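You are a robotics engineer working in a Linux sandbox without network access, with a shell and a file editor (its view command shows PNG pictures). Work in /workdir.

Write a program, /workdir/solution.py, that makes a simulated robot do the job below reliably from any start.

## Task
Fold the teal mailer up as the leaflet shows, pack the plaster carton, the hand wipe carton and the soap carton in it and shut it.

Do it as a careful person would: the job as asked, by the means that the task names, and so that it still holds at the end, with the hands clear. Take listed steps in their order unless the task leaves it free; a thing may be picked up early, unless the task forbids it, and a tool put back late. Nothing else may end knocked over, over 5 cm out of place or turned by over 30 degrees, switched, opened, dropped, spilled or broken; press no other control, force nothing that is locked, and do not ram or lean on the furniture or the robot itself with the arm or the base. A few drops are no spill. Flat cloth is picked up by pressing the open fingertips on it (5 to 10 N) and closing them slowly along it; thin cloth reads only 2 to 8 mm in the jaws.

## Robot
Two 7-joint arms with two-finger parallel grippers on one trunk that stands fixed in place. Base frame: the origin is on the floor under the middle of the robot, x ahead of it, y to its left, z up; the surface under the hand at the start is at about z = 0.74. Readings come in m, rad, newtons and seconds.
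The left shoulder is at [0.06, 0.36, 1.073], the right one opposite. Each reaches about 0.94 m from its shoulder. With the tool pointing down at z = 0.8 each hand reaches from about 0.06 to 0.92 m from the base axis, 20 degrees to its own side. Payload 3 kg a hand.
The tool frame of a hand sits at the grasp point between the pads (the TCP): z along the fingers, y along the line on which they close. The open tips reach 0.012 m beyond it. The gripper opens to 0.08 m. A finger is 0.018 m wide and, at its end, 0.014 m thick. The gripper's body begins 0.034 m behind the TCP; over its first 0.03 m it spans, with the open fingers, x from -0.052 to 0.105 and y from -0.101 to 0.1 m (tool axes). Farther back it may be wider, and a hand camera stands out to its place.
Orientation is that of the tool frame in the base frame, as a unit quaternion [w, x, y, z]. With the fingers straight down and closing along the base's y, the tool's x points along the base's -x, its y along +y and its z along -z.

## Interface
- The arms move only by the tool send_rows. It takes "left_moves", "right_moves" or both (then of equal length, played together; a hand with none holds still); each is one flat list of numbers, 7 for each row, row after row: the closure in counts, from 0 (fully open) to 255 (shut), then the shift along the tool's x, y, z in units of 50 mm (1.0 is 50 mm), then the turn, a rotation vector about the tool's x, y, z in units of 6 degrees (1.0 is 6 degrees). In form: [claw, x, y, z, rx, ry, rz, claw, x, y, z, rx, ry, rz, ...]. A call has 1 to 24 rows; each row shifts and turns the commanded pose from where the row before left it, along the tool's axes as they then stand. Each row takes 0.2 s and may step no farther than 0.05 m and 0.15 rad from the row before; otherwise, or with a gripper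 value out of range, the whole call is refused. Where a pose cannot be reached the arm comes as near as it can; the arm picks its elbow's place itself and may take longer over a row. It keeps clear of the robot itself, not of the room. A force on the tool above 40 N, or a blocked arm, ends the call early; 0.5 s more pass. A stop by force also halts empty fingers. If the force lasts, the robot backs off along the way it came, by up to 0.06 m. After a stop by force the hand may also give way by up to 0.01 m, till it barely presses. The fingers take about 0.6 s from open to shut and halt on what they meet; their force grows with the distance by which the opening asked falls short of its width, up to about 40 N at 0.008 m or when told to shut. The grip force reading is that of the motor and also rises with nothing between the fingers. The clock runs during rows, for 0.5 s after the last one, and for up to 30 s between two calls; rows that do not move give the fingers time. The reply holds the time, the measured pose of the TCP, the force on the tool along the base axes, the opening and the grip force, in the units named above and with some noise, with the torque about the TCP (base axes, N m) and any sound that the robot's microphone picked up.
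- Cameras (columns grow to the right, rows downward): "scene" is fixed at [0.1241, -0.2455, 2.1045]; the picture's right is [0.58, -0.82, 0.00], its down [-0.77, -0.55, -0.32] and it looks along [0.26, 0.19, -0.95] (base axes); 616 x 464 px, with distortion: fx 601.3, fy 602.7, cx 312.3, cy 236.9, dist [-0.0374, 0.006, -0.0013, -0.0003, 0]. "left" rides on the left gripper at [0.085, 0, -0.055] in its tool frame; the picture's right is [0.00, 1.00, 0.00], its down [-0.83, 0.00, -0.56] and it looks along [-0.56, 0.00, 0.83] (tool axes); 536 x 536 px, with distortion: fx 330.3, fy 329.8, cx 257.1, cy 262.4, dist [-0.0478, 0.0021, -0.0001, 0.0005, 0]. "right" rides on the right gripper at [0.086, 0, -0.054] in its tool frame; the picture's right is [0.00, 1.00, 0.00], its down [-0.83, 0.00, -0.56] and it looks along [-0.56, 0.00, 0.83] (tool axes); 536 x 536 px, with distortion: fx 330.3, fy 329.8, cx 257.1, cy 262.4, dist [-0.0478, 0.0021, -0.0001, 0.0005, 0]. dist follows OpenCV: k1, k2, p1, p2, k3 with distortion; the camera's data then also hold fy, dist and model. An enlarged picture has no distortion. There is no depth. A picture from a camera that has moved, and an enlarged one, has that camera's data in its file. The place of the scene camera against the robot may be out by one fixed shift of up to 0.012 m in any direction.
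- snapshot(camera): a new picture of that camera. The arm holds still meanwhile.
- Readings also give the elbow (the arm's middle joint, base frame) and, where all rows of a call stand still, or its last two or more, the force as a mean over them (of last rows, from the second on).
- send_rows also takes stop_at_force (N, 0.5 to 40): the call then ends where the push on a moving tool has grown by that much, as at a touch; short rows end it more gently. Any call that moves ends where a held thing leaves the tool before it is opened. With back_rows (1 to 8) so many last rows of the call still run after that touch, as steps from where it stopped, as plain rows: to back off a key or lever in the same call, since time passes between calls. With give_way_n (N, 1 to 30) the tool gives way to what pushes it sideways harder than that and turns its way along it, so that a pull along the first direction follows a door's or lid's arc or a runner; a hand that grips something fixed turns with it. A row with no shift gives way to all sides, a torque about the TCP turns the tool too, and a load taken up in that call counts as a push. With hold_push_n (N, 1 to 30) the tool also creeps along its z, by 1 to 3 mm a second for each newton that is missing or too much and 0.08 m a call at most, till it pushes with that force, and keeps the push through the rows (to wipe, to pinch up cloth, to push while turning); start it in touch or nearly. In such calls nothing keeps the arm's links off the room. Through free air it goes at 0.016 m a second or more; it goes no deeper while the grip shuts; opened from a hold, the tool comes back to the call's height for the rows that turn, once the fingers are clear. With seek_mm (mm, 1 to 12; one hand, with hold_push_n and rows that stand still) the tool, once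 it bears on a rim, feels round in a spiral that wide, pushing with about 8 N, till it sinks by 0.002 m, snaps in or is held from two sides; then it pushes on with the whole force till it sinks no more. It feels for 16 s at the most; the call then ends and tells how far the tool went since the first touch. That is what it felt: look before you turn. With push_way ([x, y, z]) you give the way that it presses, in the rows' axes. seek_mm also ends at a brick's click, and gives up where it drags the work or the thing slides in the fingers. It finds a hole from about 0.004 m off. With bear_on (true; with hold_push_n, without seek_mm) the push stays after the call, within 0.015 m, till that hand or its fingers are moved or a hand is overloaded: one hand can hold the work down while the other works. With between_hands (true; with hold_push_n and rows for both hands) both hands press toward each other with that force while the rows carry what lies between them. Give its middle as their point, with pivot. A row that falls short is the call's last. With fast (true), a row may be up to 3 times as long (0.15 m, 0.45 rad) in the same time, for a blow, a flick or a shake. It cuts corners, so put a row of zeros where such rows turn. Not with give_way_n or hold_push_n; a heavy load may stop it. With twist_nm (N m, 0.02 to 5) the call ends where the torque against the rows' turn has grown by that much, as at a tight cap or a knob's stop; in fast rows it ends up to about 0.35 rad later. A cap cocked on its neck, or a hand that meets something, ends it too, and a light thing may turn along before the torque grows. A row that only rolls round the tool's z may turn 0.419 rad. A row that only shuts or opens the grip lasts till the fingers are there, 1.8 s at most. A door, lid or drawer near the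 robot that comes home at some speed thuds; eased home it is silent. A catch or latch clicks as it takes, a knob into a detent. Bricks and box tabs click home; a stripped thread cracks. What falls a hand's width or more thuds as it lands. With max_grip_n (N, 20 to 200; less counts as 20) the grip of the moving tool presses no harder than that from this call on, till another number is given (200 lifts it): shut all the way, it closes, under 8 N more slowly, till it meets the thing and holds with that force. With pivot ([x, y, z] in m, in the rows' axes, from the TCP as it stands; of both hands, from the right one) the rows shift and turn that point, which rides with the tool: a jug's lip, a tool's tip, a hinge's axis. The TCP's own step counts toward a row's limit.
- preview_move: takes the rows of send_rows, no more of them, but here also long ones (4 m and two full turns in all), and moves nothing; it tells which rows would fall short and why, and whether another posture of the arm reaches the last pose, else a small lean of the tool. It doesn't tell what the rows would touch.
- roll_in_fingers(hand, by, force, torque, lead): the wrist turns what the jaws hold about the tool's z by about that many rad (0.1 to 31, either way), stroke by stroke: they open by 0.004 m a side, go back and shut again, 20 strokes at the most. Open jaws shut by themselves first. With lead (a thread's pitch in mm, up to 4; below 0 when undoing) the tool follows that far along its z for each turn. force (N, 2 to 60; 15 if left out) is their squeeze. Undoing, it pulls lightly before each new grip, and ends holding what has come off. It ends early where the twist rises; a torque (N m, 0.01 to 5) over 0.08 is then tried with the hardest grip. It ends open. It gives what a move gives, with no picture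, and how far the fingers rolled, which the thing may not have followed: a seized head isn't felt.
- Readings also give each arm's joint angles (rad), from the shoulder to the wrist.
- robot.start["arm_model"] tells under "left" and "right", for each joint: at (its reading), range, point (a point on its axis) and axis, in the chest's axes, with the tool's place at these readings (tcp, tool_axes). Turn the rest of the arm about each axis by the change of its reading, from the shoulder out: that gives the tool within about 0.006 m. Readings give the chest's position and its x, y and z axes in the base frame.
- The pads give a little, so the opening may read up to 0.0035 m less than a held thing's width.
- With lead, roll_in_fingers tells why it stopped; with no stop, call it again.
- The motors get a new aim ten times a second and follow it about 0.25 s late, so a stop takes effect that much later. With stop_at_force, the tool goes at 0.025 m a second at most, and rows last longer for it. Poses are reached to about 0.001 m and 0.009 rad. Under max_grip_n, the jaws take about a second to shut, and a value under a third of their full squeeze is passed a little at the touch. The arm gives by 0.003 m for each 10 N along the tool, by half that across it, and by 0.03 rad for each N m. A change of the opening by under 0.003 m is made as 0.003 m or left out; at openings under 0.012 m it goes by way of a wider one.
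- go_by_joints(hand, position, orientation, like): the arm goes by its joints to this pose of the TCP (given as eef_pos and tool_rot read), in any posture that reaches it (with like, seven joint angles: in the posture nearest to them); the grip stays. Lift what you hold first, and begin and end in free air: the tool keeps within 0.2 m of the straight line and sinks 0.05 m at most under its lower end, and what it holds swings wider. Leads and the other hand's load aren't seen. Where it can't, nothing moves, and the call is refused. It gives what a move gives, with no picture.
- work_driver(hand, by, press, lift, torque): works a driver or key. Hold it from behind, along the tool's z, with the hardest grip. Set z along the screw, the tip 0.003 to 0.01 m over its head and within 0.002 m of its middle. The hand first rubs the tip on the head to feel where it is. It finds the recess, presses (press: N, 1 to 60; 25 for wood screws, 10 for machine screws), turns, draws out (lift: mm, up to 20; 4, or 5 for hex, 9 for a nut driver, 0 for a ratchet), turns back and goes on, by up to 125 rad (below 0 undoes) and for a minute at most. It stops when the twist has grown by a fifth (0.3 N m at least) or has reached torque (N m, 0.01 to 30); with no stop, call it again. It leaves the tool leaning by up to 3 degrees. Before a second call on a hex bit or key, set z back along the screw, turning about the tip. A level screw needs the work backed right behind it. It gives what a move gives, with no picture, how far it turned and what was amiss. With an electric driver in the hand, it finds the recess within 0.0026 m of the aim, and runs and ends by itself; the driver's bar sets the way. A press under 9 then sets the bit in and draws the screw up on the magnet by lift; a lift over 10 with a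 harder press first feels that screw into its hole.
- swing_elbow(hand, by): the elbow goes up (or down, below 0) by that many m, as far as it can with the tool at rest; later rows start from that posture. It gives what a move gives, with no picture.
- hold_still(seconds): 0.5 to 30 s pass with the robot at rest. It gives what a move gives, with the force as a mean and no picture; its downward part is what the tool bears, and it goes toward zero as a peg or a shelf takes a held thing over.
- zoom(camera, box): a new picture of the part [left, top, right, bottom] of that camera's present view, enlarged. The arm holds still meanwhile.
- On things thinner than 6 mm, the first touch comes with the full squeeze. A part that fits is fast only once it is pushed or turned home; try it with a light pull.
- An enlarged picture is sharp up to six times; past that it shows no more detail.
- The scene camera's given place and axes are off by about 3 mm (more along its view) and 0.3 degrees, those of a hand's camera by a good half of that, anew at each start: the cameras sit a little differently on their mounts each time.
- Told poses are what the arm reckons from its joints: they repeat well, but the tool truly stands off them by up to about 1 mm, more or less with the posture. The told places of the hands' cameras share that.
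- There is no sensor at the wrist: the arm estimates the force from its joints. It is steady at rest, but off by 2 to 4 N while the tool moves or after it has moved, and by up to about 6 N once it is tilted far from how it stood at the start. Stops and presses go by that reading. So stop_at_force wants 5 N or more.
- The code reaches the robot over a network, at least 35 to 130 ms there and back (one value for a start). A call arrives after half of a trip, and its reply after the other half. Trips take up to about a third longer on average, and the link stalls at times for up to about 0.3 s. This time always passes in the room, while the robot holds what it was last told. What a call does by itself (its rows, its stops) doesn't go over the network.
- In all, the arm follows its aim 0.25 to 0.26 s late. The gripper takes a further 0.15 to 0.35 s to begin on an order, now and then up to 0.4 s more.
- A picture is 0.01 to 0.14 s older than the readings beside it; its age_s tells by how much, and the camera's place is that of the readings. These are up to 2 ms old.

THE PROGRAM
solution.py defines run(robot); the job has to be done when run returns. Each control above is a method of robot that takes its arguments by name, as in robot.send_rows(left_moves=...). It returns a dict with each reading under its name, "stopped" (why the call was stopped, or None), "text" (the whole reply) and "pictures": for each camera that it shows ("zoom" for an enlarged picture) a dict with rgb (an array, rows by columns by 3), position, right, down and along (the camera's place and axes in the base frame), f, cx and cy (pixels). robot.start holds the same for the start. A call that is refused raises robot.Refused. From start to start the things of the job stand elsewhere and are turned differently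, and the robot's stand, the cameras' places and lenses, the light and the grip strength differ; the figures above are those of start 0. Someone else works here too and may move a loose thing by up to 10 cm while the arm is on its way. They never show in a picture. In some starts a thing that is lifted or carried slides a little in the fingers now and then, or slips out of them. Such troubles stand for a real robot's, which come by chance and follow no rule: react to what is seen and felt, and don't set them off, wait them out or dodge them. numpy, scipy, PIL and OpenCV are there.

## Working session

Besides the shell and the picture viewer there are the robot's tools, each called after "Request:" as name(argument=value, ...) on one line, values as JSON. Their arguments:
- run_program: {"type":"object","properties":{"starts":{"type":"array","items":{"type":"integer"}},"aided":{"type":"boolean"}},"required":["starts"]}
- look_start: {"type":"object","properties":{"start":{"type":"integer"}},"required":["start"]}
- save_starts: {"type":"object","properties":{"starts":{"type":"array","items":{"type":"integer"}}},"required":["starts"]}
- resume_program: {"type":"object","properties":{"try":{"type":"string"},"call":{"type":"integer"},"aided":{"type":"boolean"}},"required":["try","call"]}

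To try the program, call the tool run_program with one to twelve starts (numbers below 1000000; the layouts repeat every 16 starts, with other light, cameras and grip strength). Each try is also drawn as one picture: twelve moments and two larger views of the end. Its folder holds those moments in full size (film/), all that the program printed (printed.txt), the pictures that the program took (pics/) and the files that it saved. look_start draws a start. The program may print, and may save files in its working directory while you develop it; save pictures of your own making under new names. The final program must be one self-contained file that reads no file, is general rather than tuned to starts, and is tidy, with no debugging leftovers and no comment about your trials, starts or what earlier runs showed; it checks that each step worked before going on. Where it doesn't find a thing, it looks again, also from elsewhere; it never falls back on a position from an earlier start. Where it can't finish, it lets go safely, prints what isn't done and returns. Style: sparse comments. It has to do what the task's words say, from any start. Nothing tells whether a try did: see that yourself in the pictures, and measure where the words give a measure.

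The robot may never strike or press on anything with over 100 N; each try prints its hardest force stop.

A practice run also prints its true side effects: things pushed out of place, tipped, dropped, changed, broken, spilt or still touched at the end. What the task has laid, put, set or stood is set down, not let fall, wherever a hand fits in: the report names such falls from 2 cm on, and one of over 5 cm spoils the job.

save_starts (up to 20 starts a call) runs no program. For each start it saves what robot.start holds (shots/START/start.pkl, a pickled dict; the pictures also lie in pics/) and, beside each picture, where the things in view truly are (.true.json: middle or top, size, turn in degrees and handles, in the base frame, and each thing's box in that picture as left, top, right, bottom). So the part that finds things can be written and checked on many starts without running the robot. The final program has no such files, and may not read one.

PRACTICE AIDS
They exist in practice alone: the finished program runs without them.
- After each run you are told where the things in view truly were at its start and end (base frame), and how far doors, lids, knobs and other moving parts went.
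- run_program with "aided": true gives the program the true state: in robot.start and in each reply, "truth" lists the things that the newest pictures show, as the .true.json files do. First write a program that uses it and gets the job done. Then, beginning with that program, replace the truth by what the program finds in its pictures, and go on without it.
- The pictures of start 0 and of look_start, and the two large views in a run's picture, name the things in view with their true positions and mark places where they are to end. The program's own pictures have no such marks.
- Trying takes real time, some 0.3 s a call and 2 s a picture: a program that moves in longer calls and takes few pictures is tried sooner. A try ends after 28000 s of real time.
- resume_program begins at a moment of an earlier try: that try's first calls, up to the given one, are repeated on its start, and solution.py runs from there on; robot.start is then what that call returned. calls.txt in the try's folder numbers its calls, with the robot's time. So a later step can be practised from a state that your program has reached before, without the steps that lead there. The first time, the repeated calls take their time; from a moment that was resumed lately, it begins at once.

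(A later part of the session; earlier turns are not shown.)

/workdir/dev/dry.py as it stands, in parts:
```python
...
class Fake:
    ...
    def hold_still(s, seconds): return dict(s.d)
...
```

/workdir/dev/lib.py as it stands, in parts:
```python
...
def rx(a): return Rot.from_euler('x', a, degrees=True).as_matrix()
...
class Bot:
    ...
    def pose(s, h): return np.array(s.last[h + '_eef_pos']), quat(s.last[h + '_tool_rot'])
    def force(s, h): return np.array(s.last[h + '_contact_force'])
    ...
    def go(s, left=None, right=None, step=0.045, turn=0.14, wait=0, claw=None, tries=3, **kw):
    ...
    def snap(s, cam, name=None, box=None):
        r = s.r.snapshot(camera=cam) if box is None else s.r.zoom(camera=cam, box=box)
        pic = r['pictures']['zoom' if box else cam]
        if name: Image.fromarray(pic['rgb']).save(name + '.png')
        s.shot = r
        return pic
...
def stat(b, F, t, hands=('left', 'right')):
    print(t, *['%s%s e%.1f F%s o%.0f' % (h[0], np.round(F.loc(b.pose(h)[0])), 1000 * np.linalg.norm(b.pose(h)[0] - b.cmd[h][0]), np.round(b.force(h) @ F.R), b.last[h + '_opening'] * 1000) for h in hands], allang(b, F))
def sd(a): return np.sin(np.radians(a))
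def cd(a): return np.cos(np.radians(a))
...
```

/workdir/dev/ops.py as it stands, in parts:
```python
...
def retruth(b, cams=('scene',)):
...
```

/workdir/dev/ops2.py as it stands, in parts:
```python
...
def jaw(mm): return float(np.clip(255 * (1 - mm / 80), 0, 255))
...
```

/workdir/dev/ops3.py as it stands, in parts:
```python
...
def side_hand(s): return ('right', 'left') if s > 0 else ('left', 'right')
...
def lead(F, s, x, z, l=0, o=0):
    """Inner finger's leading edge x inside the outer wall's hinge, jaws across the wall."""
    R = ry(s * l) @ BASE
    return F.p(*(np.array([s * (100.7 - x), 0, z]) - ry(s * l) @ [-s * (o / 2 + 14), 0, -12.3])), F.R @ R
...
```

View /workdir/runs/054_start13/film.png

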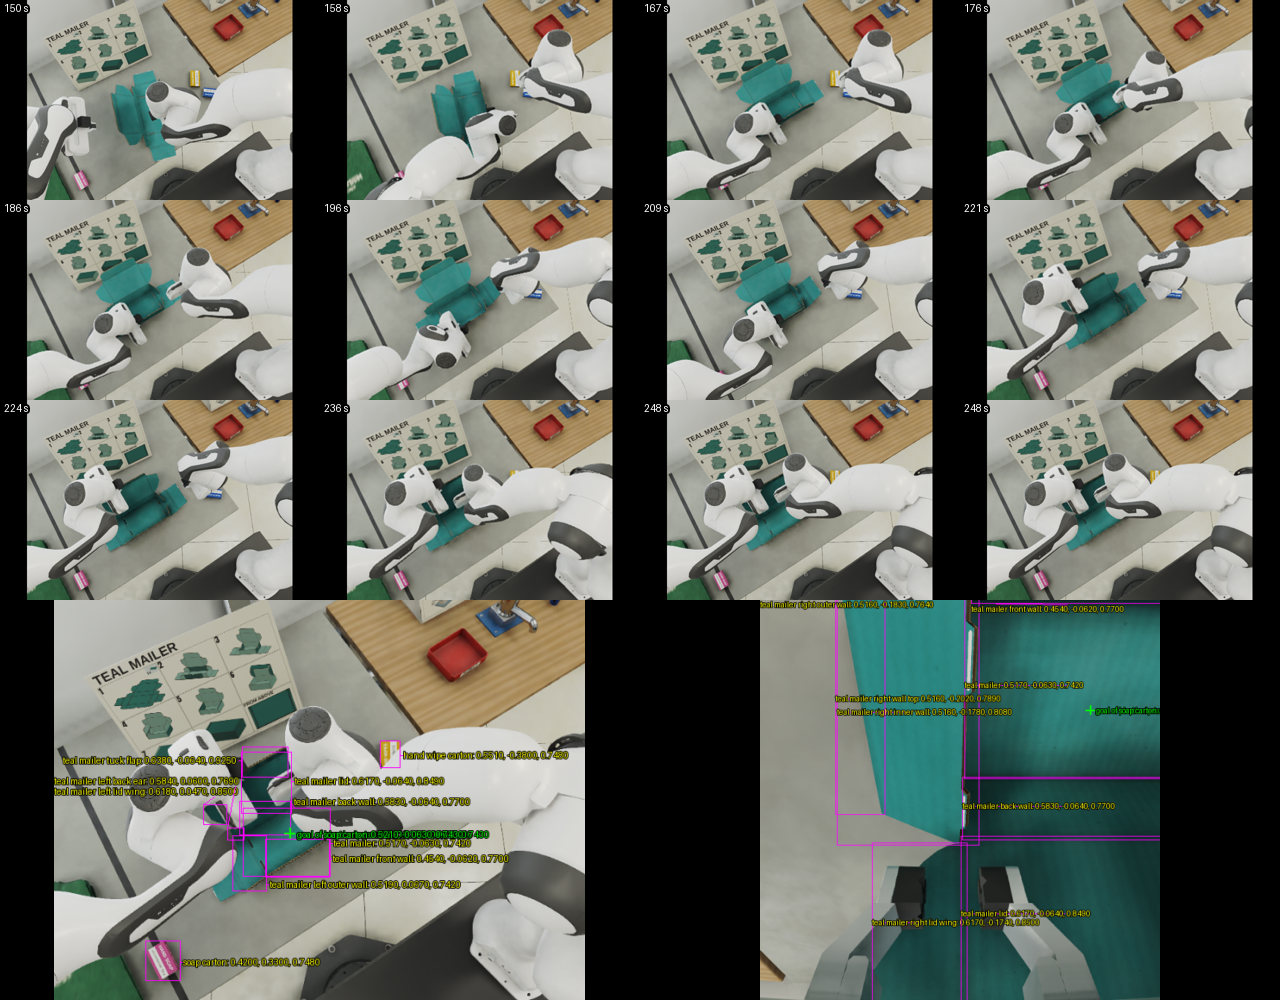

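```bash
cd /workdir; ls runs/054_start13/film
```

```text
00_150s.png
01_158s.png
02_167s.png
03_176s.png
04_186s.png
05_196s.png
06_209s.png
07_221s.png
08_224s.png
09_236s.png
10_248s.png
11_248s.png
```

```bash
cd /workdir; sed -n '112,150p' runs/054_start13/calls.txt | cut -c1-150; cat dev/mk.sh dev/p.sh; cat dev/geo.py; cat dev/dry.py; cat dev/d1.py
```

```text
112 198.7 s send_rows
113 200.3 s send_rows
114 202.7 s send_rows
115 202.7 s snapshot
116 205.2 s send_rows
117 206.2 s send_rows
118 208.4 s send_rows
119 209.3 s send_rows
120 209.4 s snapshot
121 212.4 s send_rows
122 214.2 s send_rows
123 216.3 s send_rows
124 218.7 s send_rows
125 219.7 s send_rows
126 220.6 s send_rows
127 221.6 s send_rows
128 222.5 s send_rows
129 223.5 s send_rows
130 224.4 s send_rows
131 224.5 s snapshot
132 227.4 s send_rows
133 229.6 s send_rows
134 231.0 s send_rows
135 232.7 s send_rows
136 234.1 s send_rows
137 235.3 s send_rows
138 236.4 s send_rows
139 238.2 s send_rows
140 239.3 s send_rows
141 241.0 s send_rows
142 242.6 s send_rows
143 244.0 s send_rows
144 246.5 s send_rows
145 247.6 s send_rows
146 247.6 s snapshot
#!/bin/bash
cd /workdir/dev; cat lib.py "$@" > ../solution.py
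#!/bin/bash
d=$(ls -d /workdir/runs/* | tail -1); n=$(wc -c < $d/printed.txt); echo $d $n; head -c $((n>2900 ? n-2900 : 0)) $d/printed.txt | cut -c1-190
"""Offline clearance model (mailer frame, mm)."""
import numpy as np
from lib import rx, ry, rz, tool, sd, cd
from PIL import Image, ImageDraw
def hand_boxes(o):
    B = {}
    for s in (1, -1):
        B['tip%+d' % s] = ((-9, 9), sorted((s * o / 2, s * (o / 2 + 14))), (-12, 12.3))
        B['fing%+d' % s] = ((-10.5, 10.5), sorted((s * o / 2, s * (o / 2 + 24.5))), (-37, -20))
        B['mid%+d' % s] = ((-10, 10), sorted((s * o / 2, s * (o / 2 + 18))), (-20, -12))
    B['palm'] = ((-21, 21), (-102, 102), (-50, -36))
    B['body'] = ((-31, 31), (-102, 102), (-110, -50))
    B['box'] = ((-52, -31), (-16, 16), (-87, -48))
    B['cam'] = ((31, 105), (-22, 22), (-90, -52))
    B['wrist'] = ((-44, 44), (-44, 44), (-230, -110))
    return B
def mk(lims, R, p):
    L = np.array(lims, float); return (np.array(p) + R @ L.mean(1), R, (L[:, 1] - L[:, 0]) / 2)
def hand(pose, o=0):
    p, R = pose; return {n: mk(l, R, p) for n, l in hand_boxes(o).items()}
def card(**a):
    g = lambda k: a.get(k, 0); P = {}; Z = (-1.5, 1.5); I = np.eye(3); o = np.array([0, 0, 1.5])
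    P['floor'] = mk(((-100, 100), (-58.5, 58.5), Z), I, o)
    for nm, s in (('F', -1), ('B', 1)):
        R = rx(s * g(nm)); p = o + [0, s * 59, 0]
        P[nm] = mk(((-97, 97), sorted((0, s * 58.5)), Z), R, p)
        for e, t in (('l', -1), ('r', 1)):
            n = e + nm.lower() + 'e'; Q = R @ ry(-t * g(n)); q = p + R @ [t * 97.3, 0, 0]
            P[n] = mk((sorted((0, t * 33)), sorted((s * 3.5, s * 56)), Z), Q, q); P[n + '2'] = mk((sorted((t * 33, t * 55)), sorted((s * 3.5, s * 46)), Z), Q, q)
        if s == 1:
            p = p + R @ [0, 58, 0]; R = R @ rx(g('Lid')); P['Lid'] = mk(((-89.5, 89.5), (0, 114.6), Z), R, p)
            P['T'] = mk(((-86, 86), (0, 52), Z), R @ rx(g('T')), p + R @ [0, 114.6, 0])
            for e, t in (('lw', -1), ('rw', 1)):
                Q = R @ ry(-t * g(e)); q = p + R @ [t * 89.5, 0, 0]
                P[e] = mk((sorted((0, t * 25)), (15, 104), Z), Q, q); P[e + '2'] = mk((sorted((t * 25, t * 50)), (38, 95), Z), Q, q)
    for e, t in (('l', -1), ('r', 1)):
        p = o + [t * 100.7, 0, 0]; R = I
        for n, L, w in (('o', 58, 61), ('t', 6.9, 59), ('i', 57.5, 56)):
            R = R @ ry(-t * g(e + n)); P[e + n] = mk((sorted((0, t * L)), (-w, w), Z), R, p); p = p + R @ [t * L, 0, 0]
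    return P
def sep(a, b):
    (c1, R1, h1), (c2, R2, h2) = a, b
    A = np.vstack([R1.T, R2.T, np.cross(R1.T[:, None], R2.T[None]).reshape(9, 3)]); n = np.linalg.norm(A, axis=1); A = A[n > 1e-6] / n[n > 1e-6, None]
    return np.max(abs(A @ (c2 - c1)) - abs(A @ R1) @ h1 - abs(A @ R2) @ h2)
def near(A, B, lim=8):
    r = sorted((sep(a, b), m, n) for m, a in A.items() for n, b in B.items())
    return ' '.join('%s/%s %.0f' % (m, n, d) for d, m, n in [x for x in r if x[0] < lim][:6] or r[:1])
TABLE = {'table': mk(((-900, 900), (-900, 900), (-50, 0)), np.eye(3), (0, 0, 0))}
def T(x, y, z, zdir=(0, 0, -1), xh=(0, -1, 0)): return np.array([x, y, z], float), tool(zdir, xh)
def draw(groups, out, scale=1.1):
    im = Image.new('RGB', (1500, 520), 'white'); d = ImageDraw.Draw(im)
    for k, (i, j, cy) in enumerate(((0, 2, 450), (1, 2, 450), (0, 1, 300))):
        for G, col in zip(groups, ('teal', 'red', 'blue', 'orange')):
            for c, R, h in G.values():
                V = np.array([[x, y, z] for x in (-1, 1) for y in (-1, 1) for z in (-1, 1)]); W = c + (V * h) @ R.T
                for a in range(8):
                    for b in range(a):
                        if abs(V[a] - V[b]).sum() == 2: d.line([(250 + 500 * k + scale * W[n][i], cy - scale * W[n][j]) for n in (a, b)], fill=col)
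    im.save(out)
"""Dry run: follows commands, reports hand/hand, hand/table, body/card clearances and joint limits."""
import pickle, sys, numpy as np
sys.path.insert(0, '/workdir/dev')
from scipy.spatial.transform import Rotation as Rot
import geo
from lib import quat, toq
def fk(M, q):
    R = np.eye(3); t = np.zeros(3); P = []; A = []
    for p, a, d in zip(M['point'], M['axis'], q - np.array(M['at'])):
        p = np.array(p); a = np.array(a); P.append(R @ p + t); A.append(R @ a)
        Q = Rot.from_rotvec(a * d).as_matrix(); t = R @ (p - Q @ p) + t; R = R @ Q
    return R @ M['tcp'] + t + [0, 0, 1.073], R @ np.array(M['tool_axes']).T, np.array(P) + [0, 0, 1.073], np.array(A)
def ik(M, q, p, R):
    lo, hi = np.array(M['range']).T
    for i in range(40):
        x, Q, P, A = fk(M, q); e = np.r_[p - x, Rot.from_matrix(R @ Q.T).as_rotvec() * 0.3]
        if np.linalg.norm(e) < 3e-4: break
        J = np.vstack([np.cross(A, x - P).T, A.T * 0.3]); w = np.clip(np.minimum(q - lo, hi - q) / 0.3, 0.05, 1)
        q = np.clip(q + w * (J.T @ np.linalg.solve(J * w @ J.T + 1e-4 * np.eye(6), e)), lo, hi)
    return q, np.linalg.norm(e)
class Fake:
    def __init__(s, n=13):
        s.start = pickle.load(open('/workdir/shots/%d/start.pkl' % n, 'rb')); s.d = {k: v for k, v in s.start.items() if k != 'pictures'}; s.d['text'] = ''
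        s.P = {h: (np.array(s.d[h + '_eef_pos']), quat(s.d[h + '_tool_rot'])) for h in ('left', 'right')}
        s.q = {h: np.array(s.d[h + '_joint angles']) for h in s.P}; s.F = None; s.card = {}; s.mute = False; s.ik = False
    def put(s, h, p, R):
        s.P[h] = p, R; s.d[h + '_eef_pos'] = p; s.d[h + '_tool_rot'] = toq(R)
    def send_rows(s, left_moves=None, right_moves=None, **kw):
        rows = {h: np.reshape(m, (-1, 7)) for h, m in (('left', left_moves), ('right', right_moves)) if m is not None}; bad = {}
        def note(k, v, i):
            if k not in bad or v < bad[k][0]: bad[k] = (v, i)
        for i in range(len(next(iter(rows.values())))):
            for h, r in rows.items():
                p, R = s.P[h]; assert np.linalg.norm(r[i, 1:4]) <= 1.0001 and np.linalg.norm(r[i, 4:]) * np.radians(6) <= 0.1501
                s.put(h, p + R @ r[i, 1:4] * 0.05, R @ Rot.from_rotvec(r[i, 4:] * np.radians(6)).as_matrix()); s.d[h + '_opening'] = 0.08 * (1 - r[i, 0] / 255)
                p, R = s.P[h]; pen = max(0, 0.7425 - (p[2] + 0.0123 * R[2, 2] - 0.009 * abs(R[2, 0]) - (0.014 + s.d[h + '_opening'] / 2) * abs(R[2, 1])))
                s.d[h + '_eef_pos'] = p + [0, 0, pen]; s.d[h + '_contact_force'] = [0, 0, 2800 * pen]
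                if not s.ik: continue
                M = s.start['arm_model'][h]; s.q[h], e = ik(M, s.q[h], *s.P[h]); lo, hi = np.array(M['range']).T; m = np.minimum(s.q[h] - lo, hi - s.q[h])
                if e > 0.002: note(h + ' IK', -e * 1000, i)
                if m.min() < 0.12: note('%s j%d' % (h, m.argmin() + 1), m.min(), i)
            s.d['clock'] += 0.2
            if s.mute: continue
            o = s.F.o if s.F else np.array([0, 0, 0.74]); FR = s.F.R if s.F else np.eye(3)
            H = {h: geo.hand(((s.d[h + '_eef_pos'] - o) @ FR * 1000, FR.T @ R), s.d[h + '_opening'] * 1000) for h, (p, R) in s.P.items()}
            if np.linalg.norm(s.P['left'][0] - s.P['right'][0]) < 0.33:
                for m, a in H['left'].items():
                    for n, c in H['right'].items():
                        if np.linalg.norm(a[0] - c[0]) < np.linalg.norm(a[2]) + np.linalg.norm(c[2]) + 6 and (d := geo.sep(a, c)) < 6: note('L%s/R%s' % (m, n), d, i)
            C = geo.card(**s.card) if s.F else {}
            for h in rows:
                for m, a in H[h].items():
                    if m[:3] in ('tip', 'mid', 'fin'): continue
                    if (d := a[0][2] - abs(a[1][2]) @ a[2]) < 4: note(h[0] + m + '/table', d, i)
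                    for n, c in C.items():
                        if np.linalg.norm(a[0] - c[0]) < np.linalg.norm(a[2]) + np.linalg.norm(c[2]) + 4 and (d := geo.sep(a, c)) < 3: note(h[0] + m + '/' + n, d, i)
        s.d['clock'] += 0.5
        if bad:
            f = sys._getframe(1)
            while f.f_code.co_name in ('send', 'go', 'press', 'up', 'ease'): f = f.f_back
            print('t%.0f %s:%d' % (s.d['clock'], f.f_code.co_name, f.f_lineno), ' '.join('%s=%.1f@%d' % (k, *v) for k, v in sorted(bad.items(), key=lambda x: x[1][0])[:5]))
        return dict(s.d)
    def snapshot(s, camera): return dict(s.d, pictures=s.start['pictures'])
    def hold_still(s, seconds): return dict(s.d)
def load(path='/workdir/solution.py'):
    g = {}; exec(compile(open(path).read(), path, 'exec'), g); g['stat'] = lambda *a, **k: None
    return g
from dry import *
g = load(); r = Fake(); b = g['Bot'](r); Fr = g['Frame']
g['now'] = lambda b, n, d=0: {'front wall': 68, 'back wall': 58}[n]
F = r.F = Fr((0.56, -0.06), -90); r.card = dict(T=35, F=90, B=58, Lid=-13, rfe=70, rbe=70)
b.go(right=F.at(330, -100, 200)); g['take_front'](b, F, 1); g['op_side1'](b, F, 1); g['op_side2'](b, F, 1)
```

```bash
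cd /workdir
cat > dev/e22.py <<'E'
def op_side2(b, F, s):
    h, H = side_hand(s)
    def at(a): return lead(F, s, -123 * cd(a), 123 * sd(a) - 15, 20)
    b.go(**{h: [lead(F, s, -125, 90, 20), at(33)]})
    b.go(**{h: [at(a) for a in np.linspace(33, 88, 8)]}); stat(b, F, 'up', [h])
    def roll(f, o): return lead(F, s, 3 + 49 * sd(f), 61 + 49 * cd(f), np.interp(f, [0, 45], [20, 0]), o)
    b.go(**{h: [roll(f, 0) for f in (10, 20, 30, 45)]})
    b.go(**{h: [roll(45, o) for o in (12, 24, 36, 46)]}, claw=jaw(46), wait=2)
    b.go(**{h: [roll(f, 46) for f in (55, 65, 75, 85)]}); stat(b, F, 85, [h])
    for z in (44, 34, 24):
        b.go(**{h: lead(F, s, 52, z, 0, 46)}, step=0.004, tries=0); stat(b, F, z, [h])
        if b.last['stopped'] or b.force(h)[2] > 25: return
    for o in (30, 18):
        b.go(**{h: lead(F, s, o + 14 - 2 - (o - 10) * 0.17, 24, 0, o)}, claw=jaw(o), wait=1); stat(b, F, o, [h])
    for z in (16, 12, 9):
        b.go(**{h: lead(F, s, 27.5, z, 0, 18)}, step=0.002, tries=0); stat(b, F, z, [h])
        if b.last['stopped'] or b.force(h)[2] > 25: break
    b.go(**{h: lead(F, s, 22.4, z, 0, 10)}, claw=255, wait=3); stat(b, F, 'shut', [h])
    b.go(**{h: lead(F, s, 28.4, z, 0, 22)}, claw=jaw(22), wait=3); stat(b, F, 'open', [h])
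    b.go(**{h: lead(F, s, 28.4, 110, 0, 22)}); stat(b, F, 'away', [h])
def run(robot):
    b = Bot(robot); F = retruth(b); b.claw['left'] = 255
    op_side2(b, F, 1); b.snap('scene'); stat(b, F, 'end')
E
dev/mk.sh ops.py ops2.py ops3.py e22.py
```

```text
(no output)
```

Request:
resume_program(try="054_start13", call=131, aided=true)

```text
start 13: the program ran to its end; ended at 250 s after 18 calls; force stops 0; side effects: refill box flap is still touched; picture: runs/055_start13/film.png
truly, at the start (base frame, m): teal mailer middle [0.502, -0.188, 0.741], turned -4.0 degrees; plaster carton middle [0.44, -0.409, 0.748], turned 51.0 degrees; teal mailer inside top [0.502, -0.184, 0.743], turned -4.0 degrees; hand wipe carton middle [0.551, -0.38, 0.748], turned -34.0 degrees; soap carton middle [0.475, 0.255, 0.748], turned -96.0 degrees; teal mailer front wall middle [0.496, -0.276, 0.741], turned to 0.0 degrees (shut 90.0, open 0.0); teal mailer tuck flap middle [0.519, 0.068, 0.741], turned to -0.0 degrees (shut 90.0, open 0.0); teal mailer left front ear middle [0.373, -0.267, 0.741], turned to -0.0 degrees (shut 90.0, open 0.0); teal mailer lid middle [0.513, -0.014, 0.741], turned to -0.0 degrees (shut 90.0, open 0.0); teal mailer left lid wing middle [0.403, -0.006, 0.741], turned to 0.0 degrees (shut 90.0, open 0.0); teal mailer right front ear middle [0.619, -0.283, 0.741], turned to -0.0 degrees (shut 90.0, open 0.0); teal mailer back wall middle [0.508, -0.1, 0.741], turned to -0.0 degrees (shut 90.0, open 0.0); teal mailer right lid wing middle [0.624, -0.02, 0.741], turned to 0.0 degrees (shut 90.0, open 0.0); teal mailer left back ear middle [0.384, -0.094, 0.741], turned to 0.0 degrees (shut 90.0, open 0.0); teal mailer left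 outer wall middle [0.372, -0.18, 0.741], turned to -0.0 degrees (shut 90.0, open 0.0); teal mailer left wall top middle [0.34, -0.178, 0.741], turned to -0.0 degrees (shut 90.0, open 0.0)
truly, at the end (base frame, m): teal mailer middle [0.517, -0.061, 0.743], turned -91.0 degrees; plaster carton middle [0.44, -0.409, 0.748], turned 51.0 degrees; teal mailer inside top [0.521, -0.061, 0.744], turned -91.0 degrees; hand wipe carton middle [0.551, -0.38, 0.748], turned -34.0 degrees; soap carton middle [0.42, 0.33, 0.748], turned -180.0 degrees; teal mailer tuck flap middle [0.637, -0.063, 0.924], turned to 43.7 degrees (shut 90.0, open 0.0); teal mailer right inner wall middle [0.514, -0.175, 0.808], turned to 69.7 degrees (shut 90.0, open 0.0); teal mailer right wall top middle [0.514, -0.199, 0.79], turned to 31.1 degrees (shut 90.0, open 0.0); teal mailer right back ear middle [0.552, -0.163, 0.775], turned to 79.7 degrees (shut 90.0, open 0.0); teal mailer right front ear middle [0.477, -0.162, 0.773], turned to 80.1 degrees (shut 90.0, open 0.0); teal mailer lid middle [0.613, -0.063, 0.851], turned to -23.7 degrees (shut 90.0, open 0.0); teal mailer right lid wing middle [0.612, -0.173, 0.852], turned to 0.7 degrees (shut 90.0, open 0.0); teal mailer right outer wall middle [0.514, -0.18, 0.765], turned to 50.0 degrees (shut 90.0, open 0.0); teal mailer left lid wing middle [0.616, 0.048, 0.852], turned to 0.1 degrees (shut 90.0, open 0.0); teal mailer back wall middle [0.58, -0.062, 0.773], turned to 81.5 degrees (shut 90.0, open 0.0); teal mailer front wall middle [0.454, -0.06, 0.77], turned to 81.9 degrees (shut 90.0, open 0.0)
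truly, parts that move: teal mailer front wall turns from 90 (shut) to 0 (open) degrees: 0 at the start, 0 to 92.3 on the way, 81.9 at the end; teal mailer tuck flap turns from 90 (shut) to 0 (open) degrees: -0 at the start, -0 to 44.4 on the way, 43.7 at the end; teal mailer left front ear turns from 90 (shut) to 0 (open) degrees: -0 at the start, -5.2 to -0 on the way, -5.1 at the end; teal mailer lid turns from 90 (shut) to 0 (open) degrees: -0 at the start, -27.9 to -0 on the way, -23.7 at the end; teal mailer left lid wing turns from 90 (shut) to 0 (open) degrees: 0 at the start, 0 to 0.1 on the way, 0.1 at the end; teal mailer right front ear turns from 90 (shut) to 0 (open) degrees: -0 at the start, -0 to 95.9 on the way, 80.1 at the end; teal mailer back wall turns from 90 (shut) to 0 (open) degrees: -0 at the start, -0 to 81.9 on the way, 81.5 at the end; teal mailer right lid wing turns from 90 (shut) to 0 (open) degrees: 0 at the start, 0 to 0.8 on the way, 0.7 at the end
up r[123.   0. 115.] e0.6 F[ 1. -1. -1.] o0 F=77 B=80 Lid=-22 T=44 rfe=88 rbe=88 ro=85 rt=5 ri=4 rw=1 M[-1. -0.  3.] -0 t1
85 r[86.  0. 78.] e0.4 F[1. 1. 1.] o46 F=78 B=80 Lid=-23 T=44 rfe=94 rbe=91 ro=89 rt=63 ri=28 rw=1 M[-1. -1.  3.] -0 t1
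44 r[85.  0. 57.] e1.2 F[-1.  0.  2.] o46 F=78 B=80 Lid=-22 T=43 rfe=95 rbe=93 ro=90 rt=58 ri=65 rw=1 M[-1. -0.  3.] -0 t1
34 r[85.  0. 47.] e1.2 F[-2.  0.  1.] o46 F=78 B=80 Lid=-21 T=43 rfe=91 rbe=89 ro=89 rt=55 ri=78 rw=1 M[-0.  1.  3.] 1 t1
24 r[86.  1. 37.] e1.0 F[-1. -0.  1.] o46 F=78 B=80 Lid=-21 T=43 rfe=89 rbe=89 ro=88 rt=54 ri=88 rw=1 M[2. 2. 2.] 1 t1
30 r[91.  0. 37.] e0.7 F[-3.  0. -1.] o31 F=78 B=80 Lid=-21 T=43 rfe=89 rbe=89 ro=89 rt=49 ri=102 rw=1 M[4. 2. 3.] 1 t1
18 r[95. -0. 37.] e0.4 F[-0. -1. -1.] o21 F=79 B=80 Lid=-21 T=43 rfe=89 rbe=89 ro=90 rt=49 ri=113 rw=1 M[3. 2. 3.] 1 t1
16 r[95.  1. 33.] e5.5 F[-1. -2. 10.] o19 F=80 B=81 Lid=-20 T=42 rfe=90 rbe=89 ro=90 rt=52 ri=114 rw=1 M[2. 3. 2.] 1 t0
12 r[95.  2. 30.] e6.4 F[-0. -2. 13.] o19 F=81 B=81 Lid=-20 T=42 rfe=90 rbe=89 ro=90 rt=53 ri=113 rw=1 M[2. 4. 2.] 1 t0
9 r[96.  2. 30.] e9.1 F[-0. -4. 20.] o19 F=81 B=81 Lid=-20 T=42 rfe=89 rbe=89 ro=90 rt=55 ri=112 rw=1 M[2. 4. 2.] 1 t0
shut r[99.  2. 30.] e9.0 F[ 5. -2. 18.] o9 F=82 B=82 Lid=-21 T=42 rfe=90 rbe=90 ro=90 rt=58 ri=121 rw=1 M[1. 5. 2.] 1 t0
open r[98.  3. 30.] e9.6 F[-1. -1.  1.] o22 F=82 B=82 Lid=-22 T=42 rfe=90 rbe=90 ro=90 rt=53 ri=117 rw=1 M[1. 5. 2.] 1 t0
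away r[ 98.   0. 122.] e0.5 F[-0. -1. -2.] o22 F=82 B=81 Lid=-24 T=44 rfe=82 rbe=81 ro=55 rt=31 ri=71 rw=1 M[-1.  1.  3.] -0 t1
end l[-46. 120. 194.] e0.2 F[1. 0. 0.] o2 r[ 98.   0. 122.] e0.5 F[-0. -1. -2.] o22 F=82 B=81 Lid=-24 T=44 rfe=82 rbe=81 ro=55 rt=31 ri=71 rw=1 M[-1.  1.  3.] -0 t1
```

```bash
cd /workdir; cat > dev/e23.py <<'E'
def run(robot):
    b = Bot(robot); F = retruth(b); b.claw['left'] = 255; b.claw['right'] = jaw(18); s = 1; h = 'right'
    b.cmd[h] = (b.cmd[h][0] - [0, 0, 0.006], b.cmd[h][1]); b.cmd[h] = b.pose(h)
    stat(b, F, 'start')
    p, R = b.cmd['left']
    for d in (5, 10, 14):
        b.go(left=(p + F.R @ [0, -d / 1000, 0.002], F.R @ rx(d) @ F.R.T @ R), step=0.003); stat(b, F, d)
    p, R = b.cmd[h]
    b.go(right=(p - [0, 0, 0.003], R), step=0.002); stat(b, F, 'press', [h])
    for k in range(3):
        for o in (28, 14):
            b.go(right=(p - [0, 0, 0.003 + 0.001 * k] + F.R @ [-(o - 18) / 2000, 0, 0], R), claw=jaw(o), wait=4); stat(b, F, o, [h])
    b.last = b.r.hold_still(seconds=8); stat(b, F, 'dwell', [h])
    b.go(right=(p - [0, 0, 0.005] + F.R @ [0.004, 0, 0], R), claw=255, wait=4); stat(b, F, 'shut', [h])
E
dev/mk.sh ops.py ops2.py ops3.py e23.py; sed -n '132,150p' runs/055_start13/calls.txt | tr '\n' ';'
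```

```text
132 224.6 s snapshot;133 227.5 s send_rows;134 229.7 s send_rows;135 231.0 s send_rows;136 232.8 s send_rows;137 234.2 s send_rows;138 235.9 s send_rows;139 237.1 s send_rows;140 238.2 s send_rows;141 239.2 s send_rows;142 240.8 s send_rows;143 242.4 s send_rows;144 243.3 s send_rows;145 244.3 s send_rows;146 246.2 s send_rows;147 248.4 s send_rows;148 249.6 s send_rows;149 249.7 s snapshot;
```

```bash
cd /workdir; sed -i "s/    p, R = b.cmd\[h\]$/    p, R = b.cmd[h]; p = p - [0, 0, 0.008]/" dev/e23.py; dev/mk.sh ops.py ops2.py ops3.py e23.py
```

```text
(no output)
```

Request:
resume_program(try="055_start13", call=142, aided=true)

```text
start 13: the program ran to its end; ended at 265 s after 13 calls; force stops 0; side effects: refill box flap is still touched; refill box right side is still touched; refill box right inner is still touched; refill box right roll is still touched; picture: runs/056_start13/film.png
truly, at the start (base frame, m): teal mailer middle [0.502, -0.188, 0.741], turned -4.0 degrees; plaster carton middle [0.44, -0.409, 0.748], turned 51.0 degrees; teal mailer inside top [0.502, -0.184, 0.743], turned -4.0 degrees; hand wipe carton middle [0.551, -0.38, 0.748], turned -34.0 degrees; soap carton middle [0.475, 0.255, 0.748], turned -96.0 degrees; teal mailer front wall middle [0.496, -0.276, 0.741], turned to 0.0 degrees (shut 90.0, open 0.0); teal mailer tuck flap middle [0.519, 0.068, 0.741], turned to -0.0 degrees (shut 90.0, open 0.0); teal mailer left front ear middle [0.373, -0.267, 0.741], turned to -0.0 degrees (shut 90.0, open 0.0); teal mailer lid middle [0.513, -0.014, 0.741], turned to -0.0 degrees (shut 90.0, open 0.0); teal mailer left lid wing middle [0.403, -0.006, 0.741], turned to 0.0 degrees (shut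 90.0, open 0.0); teal mailer right front ear middle [0.619, -0.283, 0.741], turned to -0.0 degrees (shut 90.0, open 0.0); teal mailer back wall middle [0.508, -0.1, 0.741], turned to -0.0 degrees (shut 90.0, open 0.0); teal mailer right lid wing middle [0.624, -0.02, 0.741], turned to 0.0 degrees (shut 90.0, open 0.0); teal mailer left back ear middle [0.384, -0.094, 0.741], turned to 0.0 degrees (shut 90.0, open 0.0); teal mailer left outer wall middle [0.372, -0.18, 0.741], turned to -0.0 degrees (shut 90.0, open 0.0); teal mailer left wall top middle [0.34, -0.178, 0.741], turned to -0.0 degrees (shut 90.0, open 0.0)
truly, at the end (base frame, m): teal mailer middle [0.521, -0.062, 0.742], turned -90.0 degrees; plaster carton middle [0.44, -0.409, 0.748], turned 51.0 degrees; teal mailer inside top [0.525, -0.062, 0.744], turned -90.0 degrees; hand wipe carton middle [0.551, -0.38, 0.748], turned -34.0 degrees; soap carton middle [0.42, 0.33, 0.748], turned -180.0 degrees; teal mailer right outer wall middle [0.52, -0.163, 0.771], turned to 90.0 degrees (shut 90.0, open 0.0); teal mailer right inner wall middle [0.52, -0.156, 0.773], turned to 110.8 degrees (shut 90.0, open 0.0); teal mailer right wall top middle [0.52, -0.16, 0.801], turned to 69.3 degrees (shut 90.0, open 0.0); teal mailer right front ear middle [0.483, -0.159, 0.772], turned to 89.6 degrees (shut 90.0, open 0.0); teal mailer right back ear middle [0.556, -0.16, 0.772], turned to 89.6 degrees (shut 90.0, open 0.0); teal mailer tuck flap middle [0.627, -0.064, 0.925], turned to 53.1 degrees (shut 90.0, open 0.0); teal mailer lid middle [0.612, -0.063, 0.851], turned to -19.5 degrees (shut 90.0, open 0.0); teal mailer left lid wing middle [0.614, 0.048, 0.853], turned to 0.1 degrees (shut 90.0, open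 0.0); teal mailer front wall middle [0.458, -0.061, 0.771], turned to 82.9 degrees (shut 90.0, open 0.0); teal mailer back wall middle [0.583, -0.063, 0.771], turned to 82.9 degrees (shut 90.0, open 0.0); teal mailer right lid wing middle [0.612, -0.174, 0.852], turned to 0.7 degrees (shut 90.0, open 0.0)
truly, parts that move: teal mailer front wall turns from 90 (shut) to 0 (open) degrees: 0 at the start, 0 to 82.9 on the way, 82.9 at the end; teal mailer tuck flap turns from 90 (shut) to 0 (open) degrees: -0 at the start, -0 to 54.3 on the way, 53.1 at the end; teal mailer left front ear turns from 90 (shut) to 0 (open) degrees: -0 at the start, -0 to -0 on the way, -0 at the end; teal mailer lid turns from 90 (shut) to 0 (open) degrees: -0 at the start, -22.7 to -0 on the way, -19.5 at the end; teal mailer left lid wing turns from 90 (shut) to 0 (open) degrees: 0 at the start, 0 to 0.1 on the way, 0.1 at the end; teal mailer right front ear turns from 90 (shut) to 0 (open) degrees: -0 at the start, -0 to 95.9 on the way, 89.6 at the end; teal mailer back wall turns from 90 (shut) to 0 (open) degrees: -0 at the start, -0 to 82.9 on the way, 82.9 at the end; teal mailer right lid wing turns from 90 (shut) to 0 (open) degrees: 0 at the start, 0 to 0.8 on the way, 0.7 at the end
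start l[-47. 119. 194.] e0.0 F[ 0. -0.  1.] o2 r[92. -3. 36.] e0.0 F[-0. -1. -1.] o21 F=79 B=80 Lid=-21 T=43 rfe=89 rbe=89 ro=90 rt=49 ri=113 rw=1 M[-0.  0.  3.] 0 t1
5 l[-46. 113. 196.] e0.8 F[-0.  1. -0.] o2 r[92. -3. 36.] e0.3 F[-1. -1. -1.] o20 F=80 B=80 Lid=-21 T=47 rfe=90 rbe=89 ro=90 rt=50 ri=113 rw=1 M[-1.  0.  4.] 0 t1
10 l[-47. 108. 196.] e0.3 F[2. 0. 2.] o2 r[92. -3. 36.] e0.5 F[-1. -1. -1.] o19 F=80 B=81 Lid=-21 T=51 rfe=90 rbe=89 ro=90 rt=51 ri=114 rw=1 M[-1.  1.  4.] 0 t2
14 l[-46. 105. 196.] e0.9 F[-0.  1.  1.] o2 r[92. -3. 36.] e0.5 F[-1. -1. -2.] o18 F=81 B=81 Lid=-20 T=54 rfe=90 rbe=90 ro=90 rt=52 ri=114 rw=1 M[-1.  1.  4.] 0 t2
STOPPED t=245 row 3 (right hand): the held thing left the tool; the commanded pose 
press r[92. -2. 34.] e0.0 F[-1. -1. -2.] o18 F=81 B=81 Lid=-19 T=54 rfe=90 rbe=90 ro=90 rt=52 ri=116 rw=1 M[-2.  2.  3.] 0 t1
28 r[88. -2. 30.] e5.1 F[ 3. -1. 10.] o28 F=82 B=82 Lid=-17 T=53 rfe=91 rbe=91 ro=91 rt=54 ri=108 rw=1 M[-5.  3.  2.] -1 t1
14 r[93. -2. 30.] e4.7 F[-2. -0. 11.] o15 F=82 B=82 Lid=-18 T=53 rfe=90 rbe=90 ro=90 rt=59 ri=113 rw=1 M[-2.  2.  2.] -1 t0
28 r[88. -2. 30.] e5.8 F[ 4.  1. 10.] o28 F=82 B=82 Lid=-18 T=53 rfe=91 rbe=91 ro=91 rt=60 ri=103 rw=1 M[-6.  4.  2.] -1 t1
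14 r[92. -2. 29.] e5.6 F[-5.  1. 10.] o14 F=82 B=82 Lid=-18 T=53 rfe=90 rbe=90 ro=90 rt=63 ri=110 rw=1 M[-4.  3.  2.] -1 t0
28 r[88. -2. 29.] e6.4 F[ 5.  1. 12.] o28 F=82 B=83 Lid=-18 T=53 rfe=91 rbe=91 ro=91 rt=65 ri=98 rw=1 M[-6.  4.  2.] -1 t1
14 r[92. -2. 29.] e5.8 F[-5.  2. 10.] o15 F=83 B=83 Lid=-19 T=53 rfe=90 rbe=89 ro=89 rt=72 ri=101 rw=1 M[-3.  3.  2.] -1 t0
dwell r[92. -2. 29.] e5.7 F[-4.  2. 10.] o15 F=83 B=83 Lid=-19 T=53 rfe=89 rbe=89 ro=89 rt=72 ri=101 rw=1 M[-3.  3.  2.] -1 t0
shut r[95. -2. 29.] e5.9 F[-2.  2. 10.] o9 F=83 B=83 Lid=-20 T=53 rfe=90 rbe=90 ro=90 rt=69 ri=111 rw=1 M[-3.  3.  2.] 0 t0
```

```bash
cd /workdir; cat > dev/e24.py <<'E'
def run(robot):
    b = Bot(robot); F = retruth(b); b.claw['left'] = 255; b.claw['right'] = 255; s = 1; h = 'right'
    p, R = b.pose(h)
    def at(o, dz): return p - [0, 0, dz / 1000] + F.R @ [-(o - 9) / 2400, 0, 0], R
    b.go(right=at(24, -2), claw=jaw(24), wait=4); stat(b, F, 'open', [h])
    b.go(right=at(24, -12), step=0.003); stat(b, F, 'lifted', [h])
    b.go(right=at(24, 0), step=0.003)
    for k in range(3):
        for o in (26, 14):
            b.go(right=at(o, 8), claw=jaw(o), wait=4, step=0.003); stat(b, F, o, [h])
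    b.go(right=at(9, 8), claw=255, wait=4); stat(b, F, 'shut', [h])
    b.go(right=at(24, 6), claw=jaw(24), wait=4); stat(b, F, 'open', [h])
    b.go(right=at(24, -80), step=0.01); stat(b, F, 'away', [h])
E
dev/mk.sh ops.py ops2.py ops3.py e24.py; tail -2 runs/056_start13/calls.txt
```

```text
154 263.0 s hold_still
155 264.5 s send_rows
```

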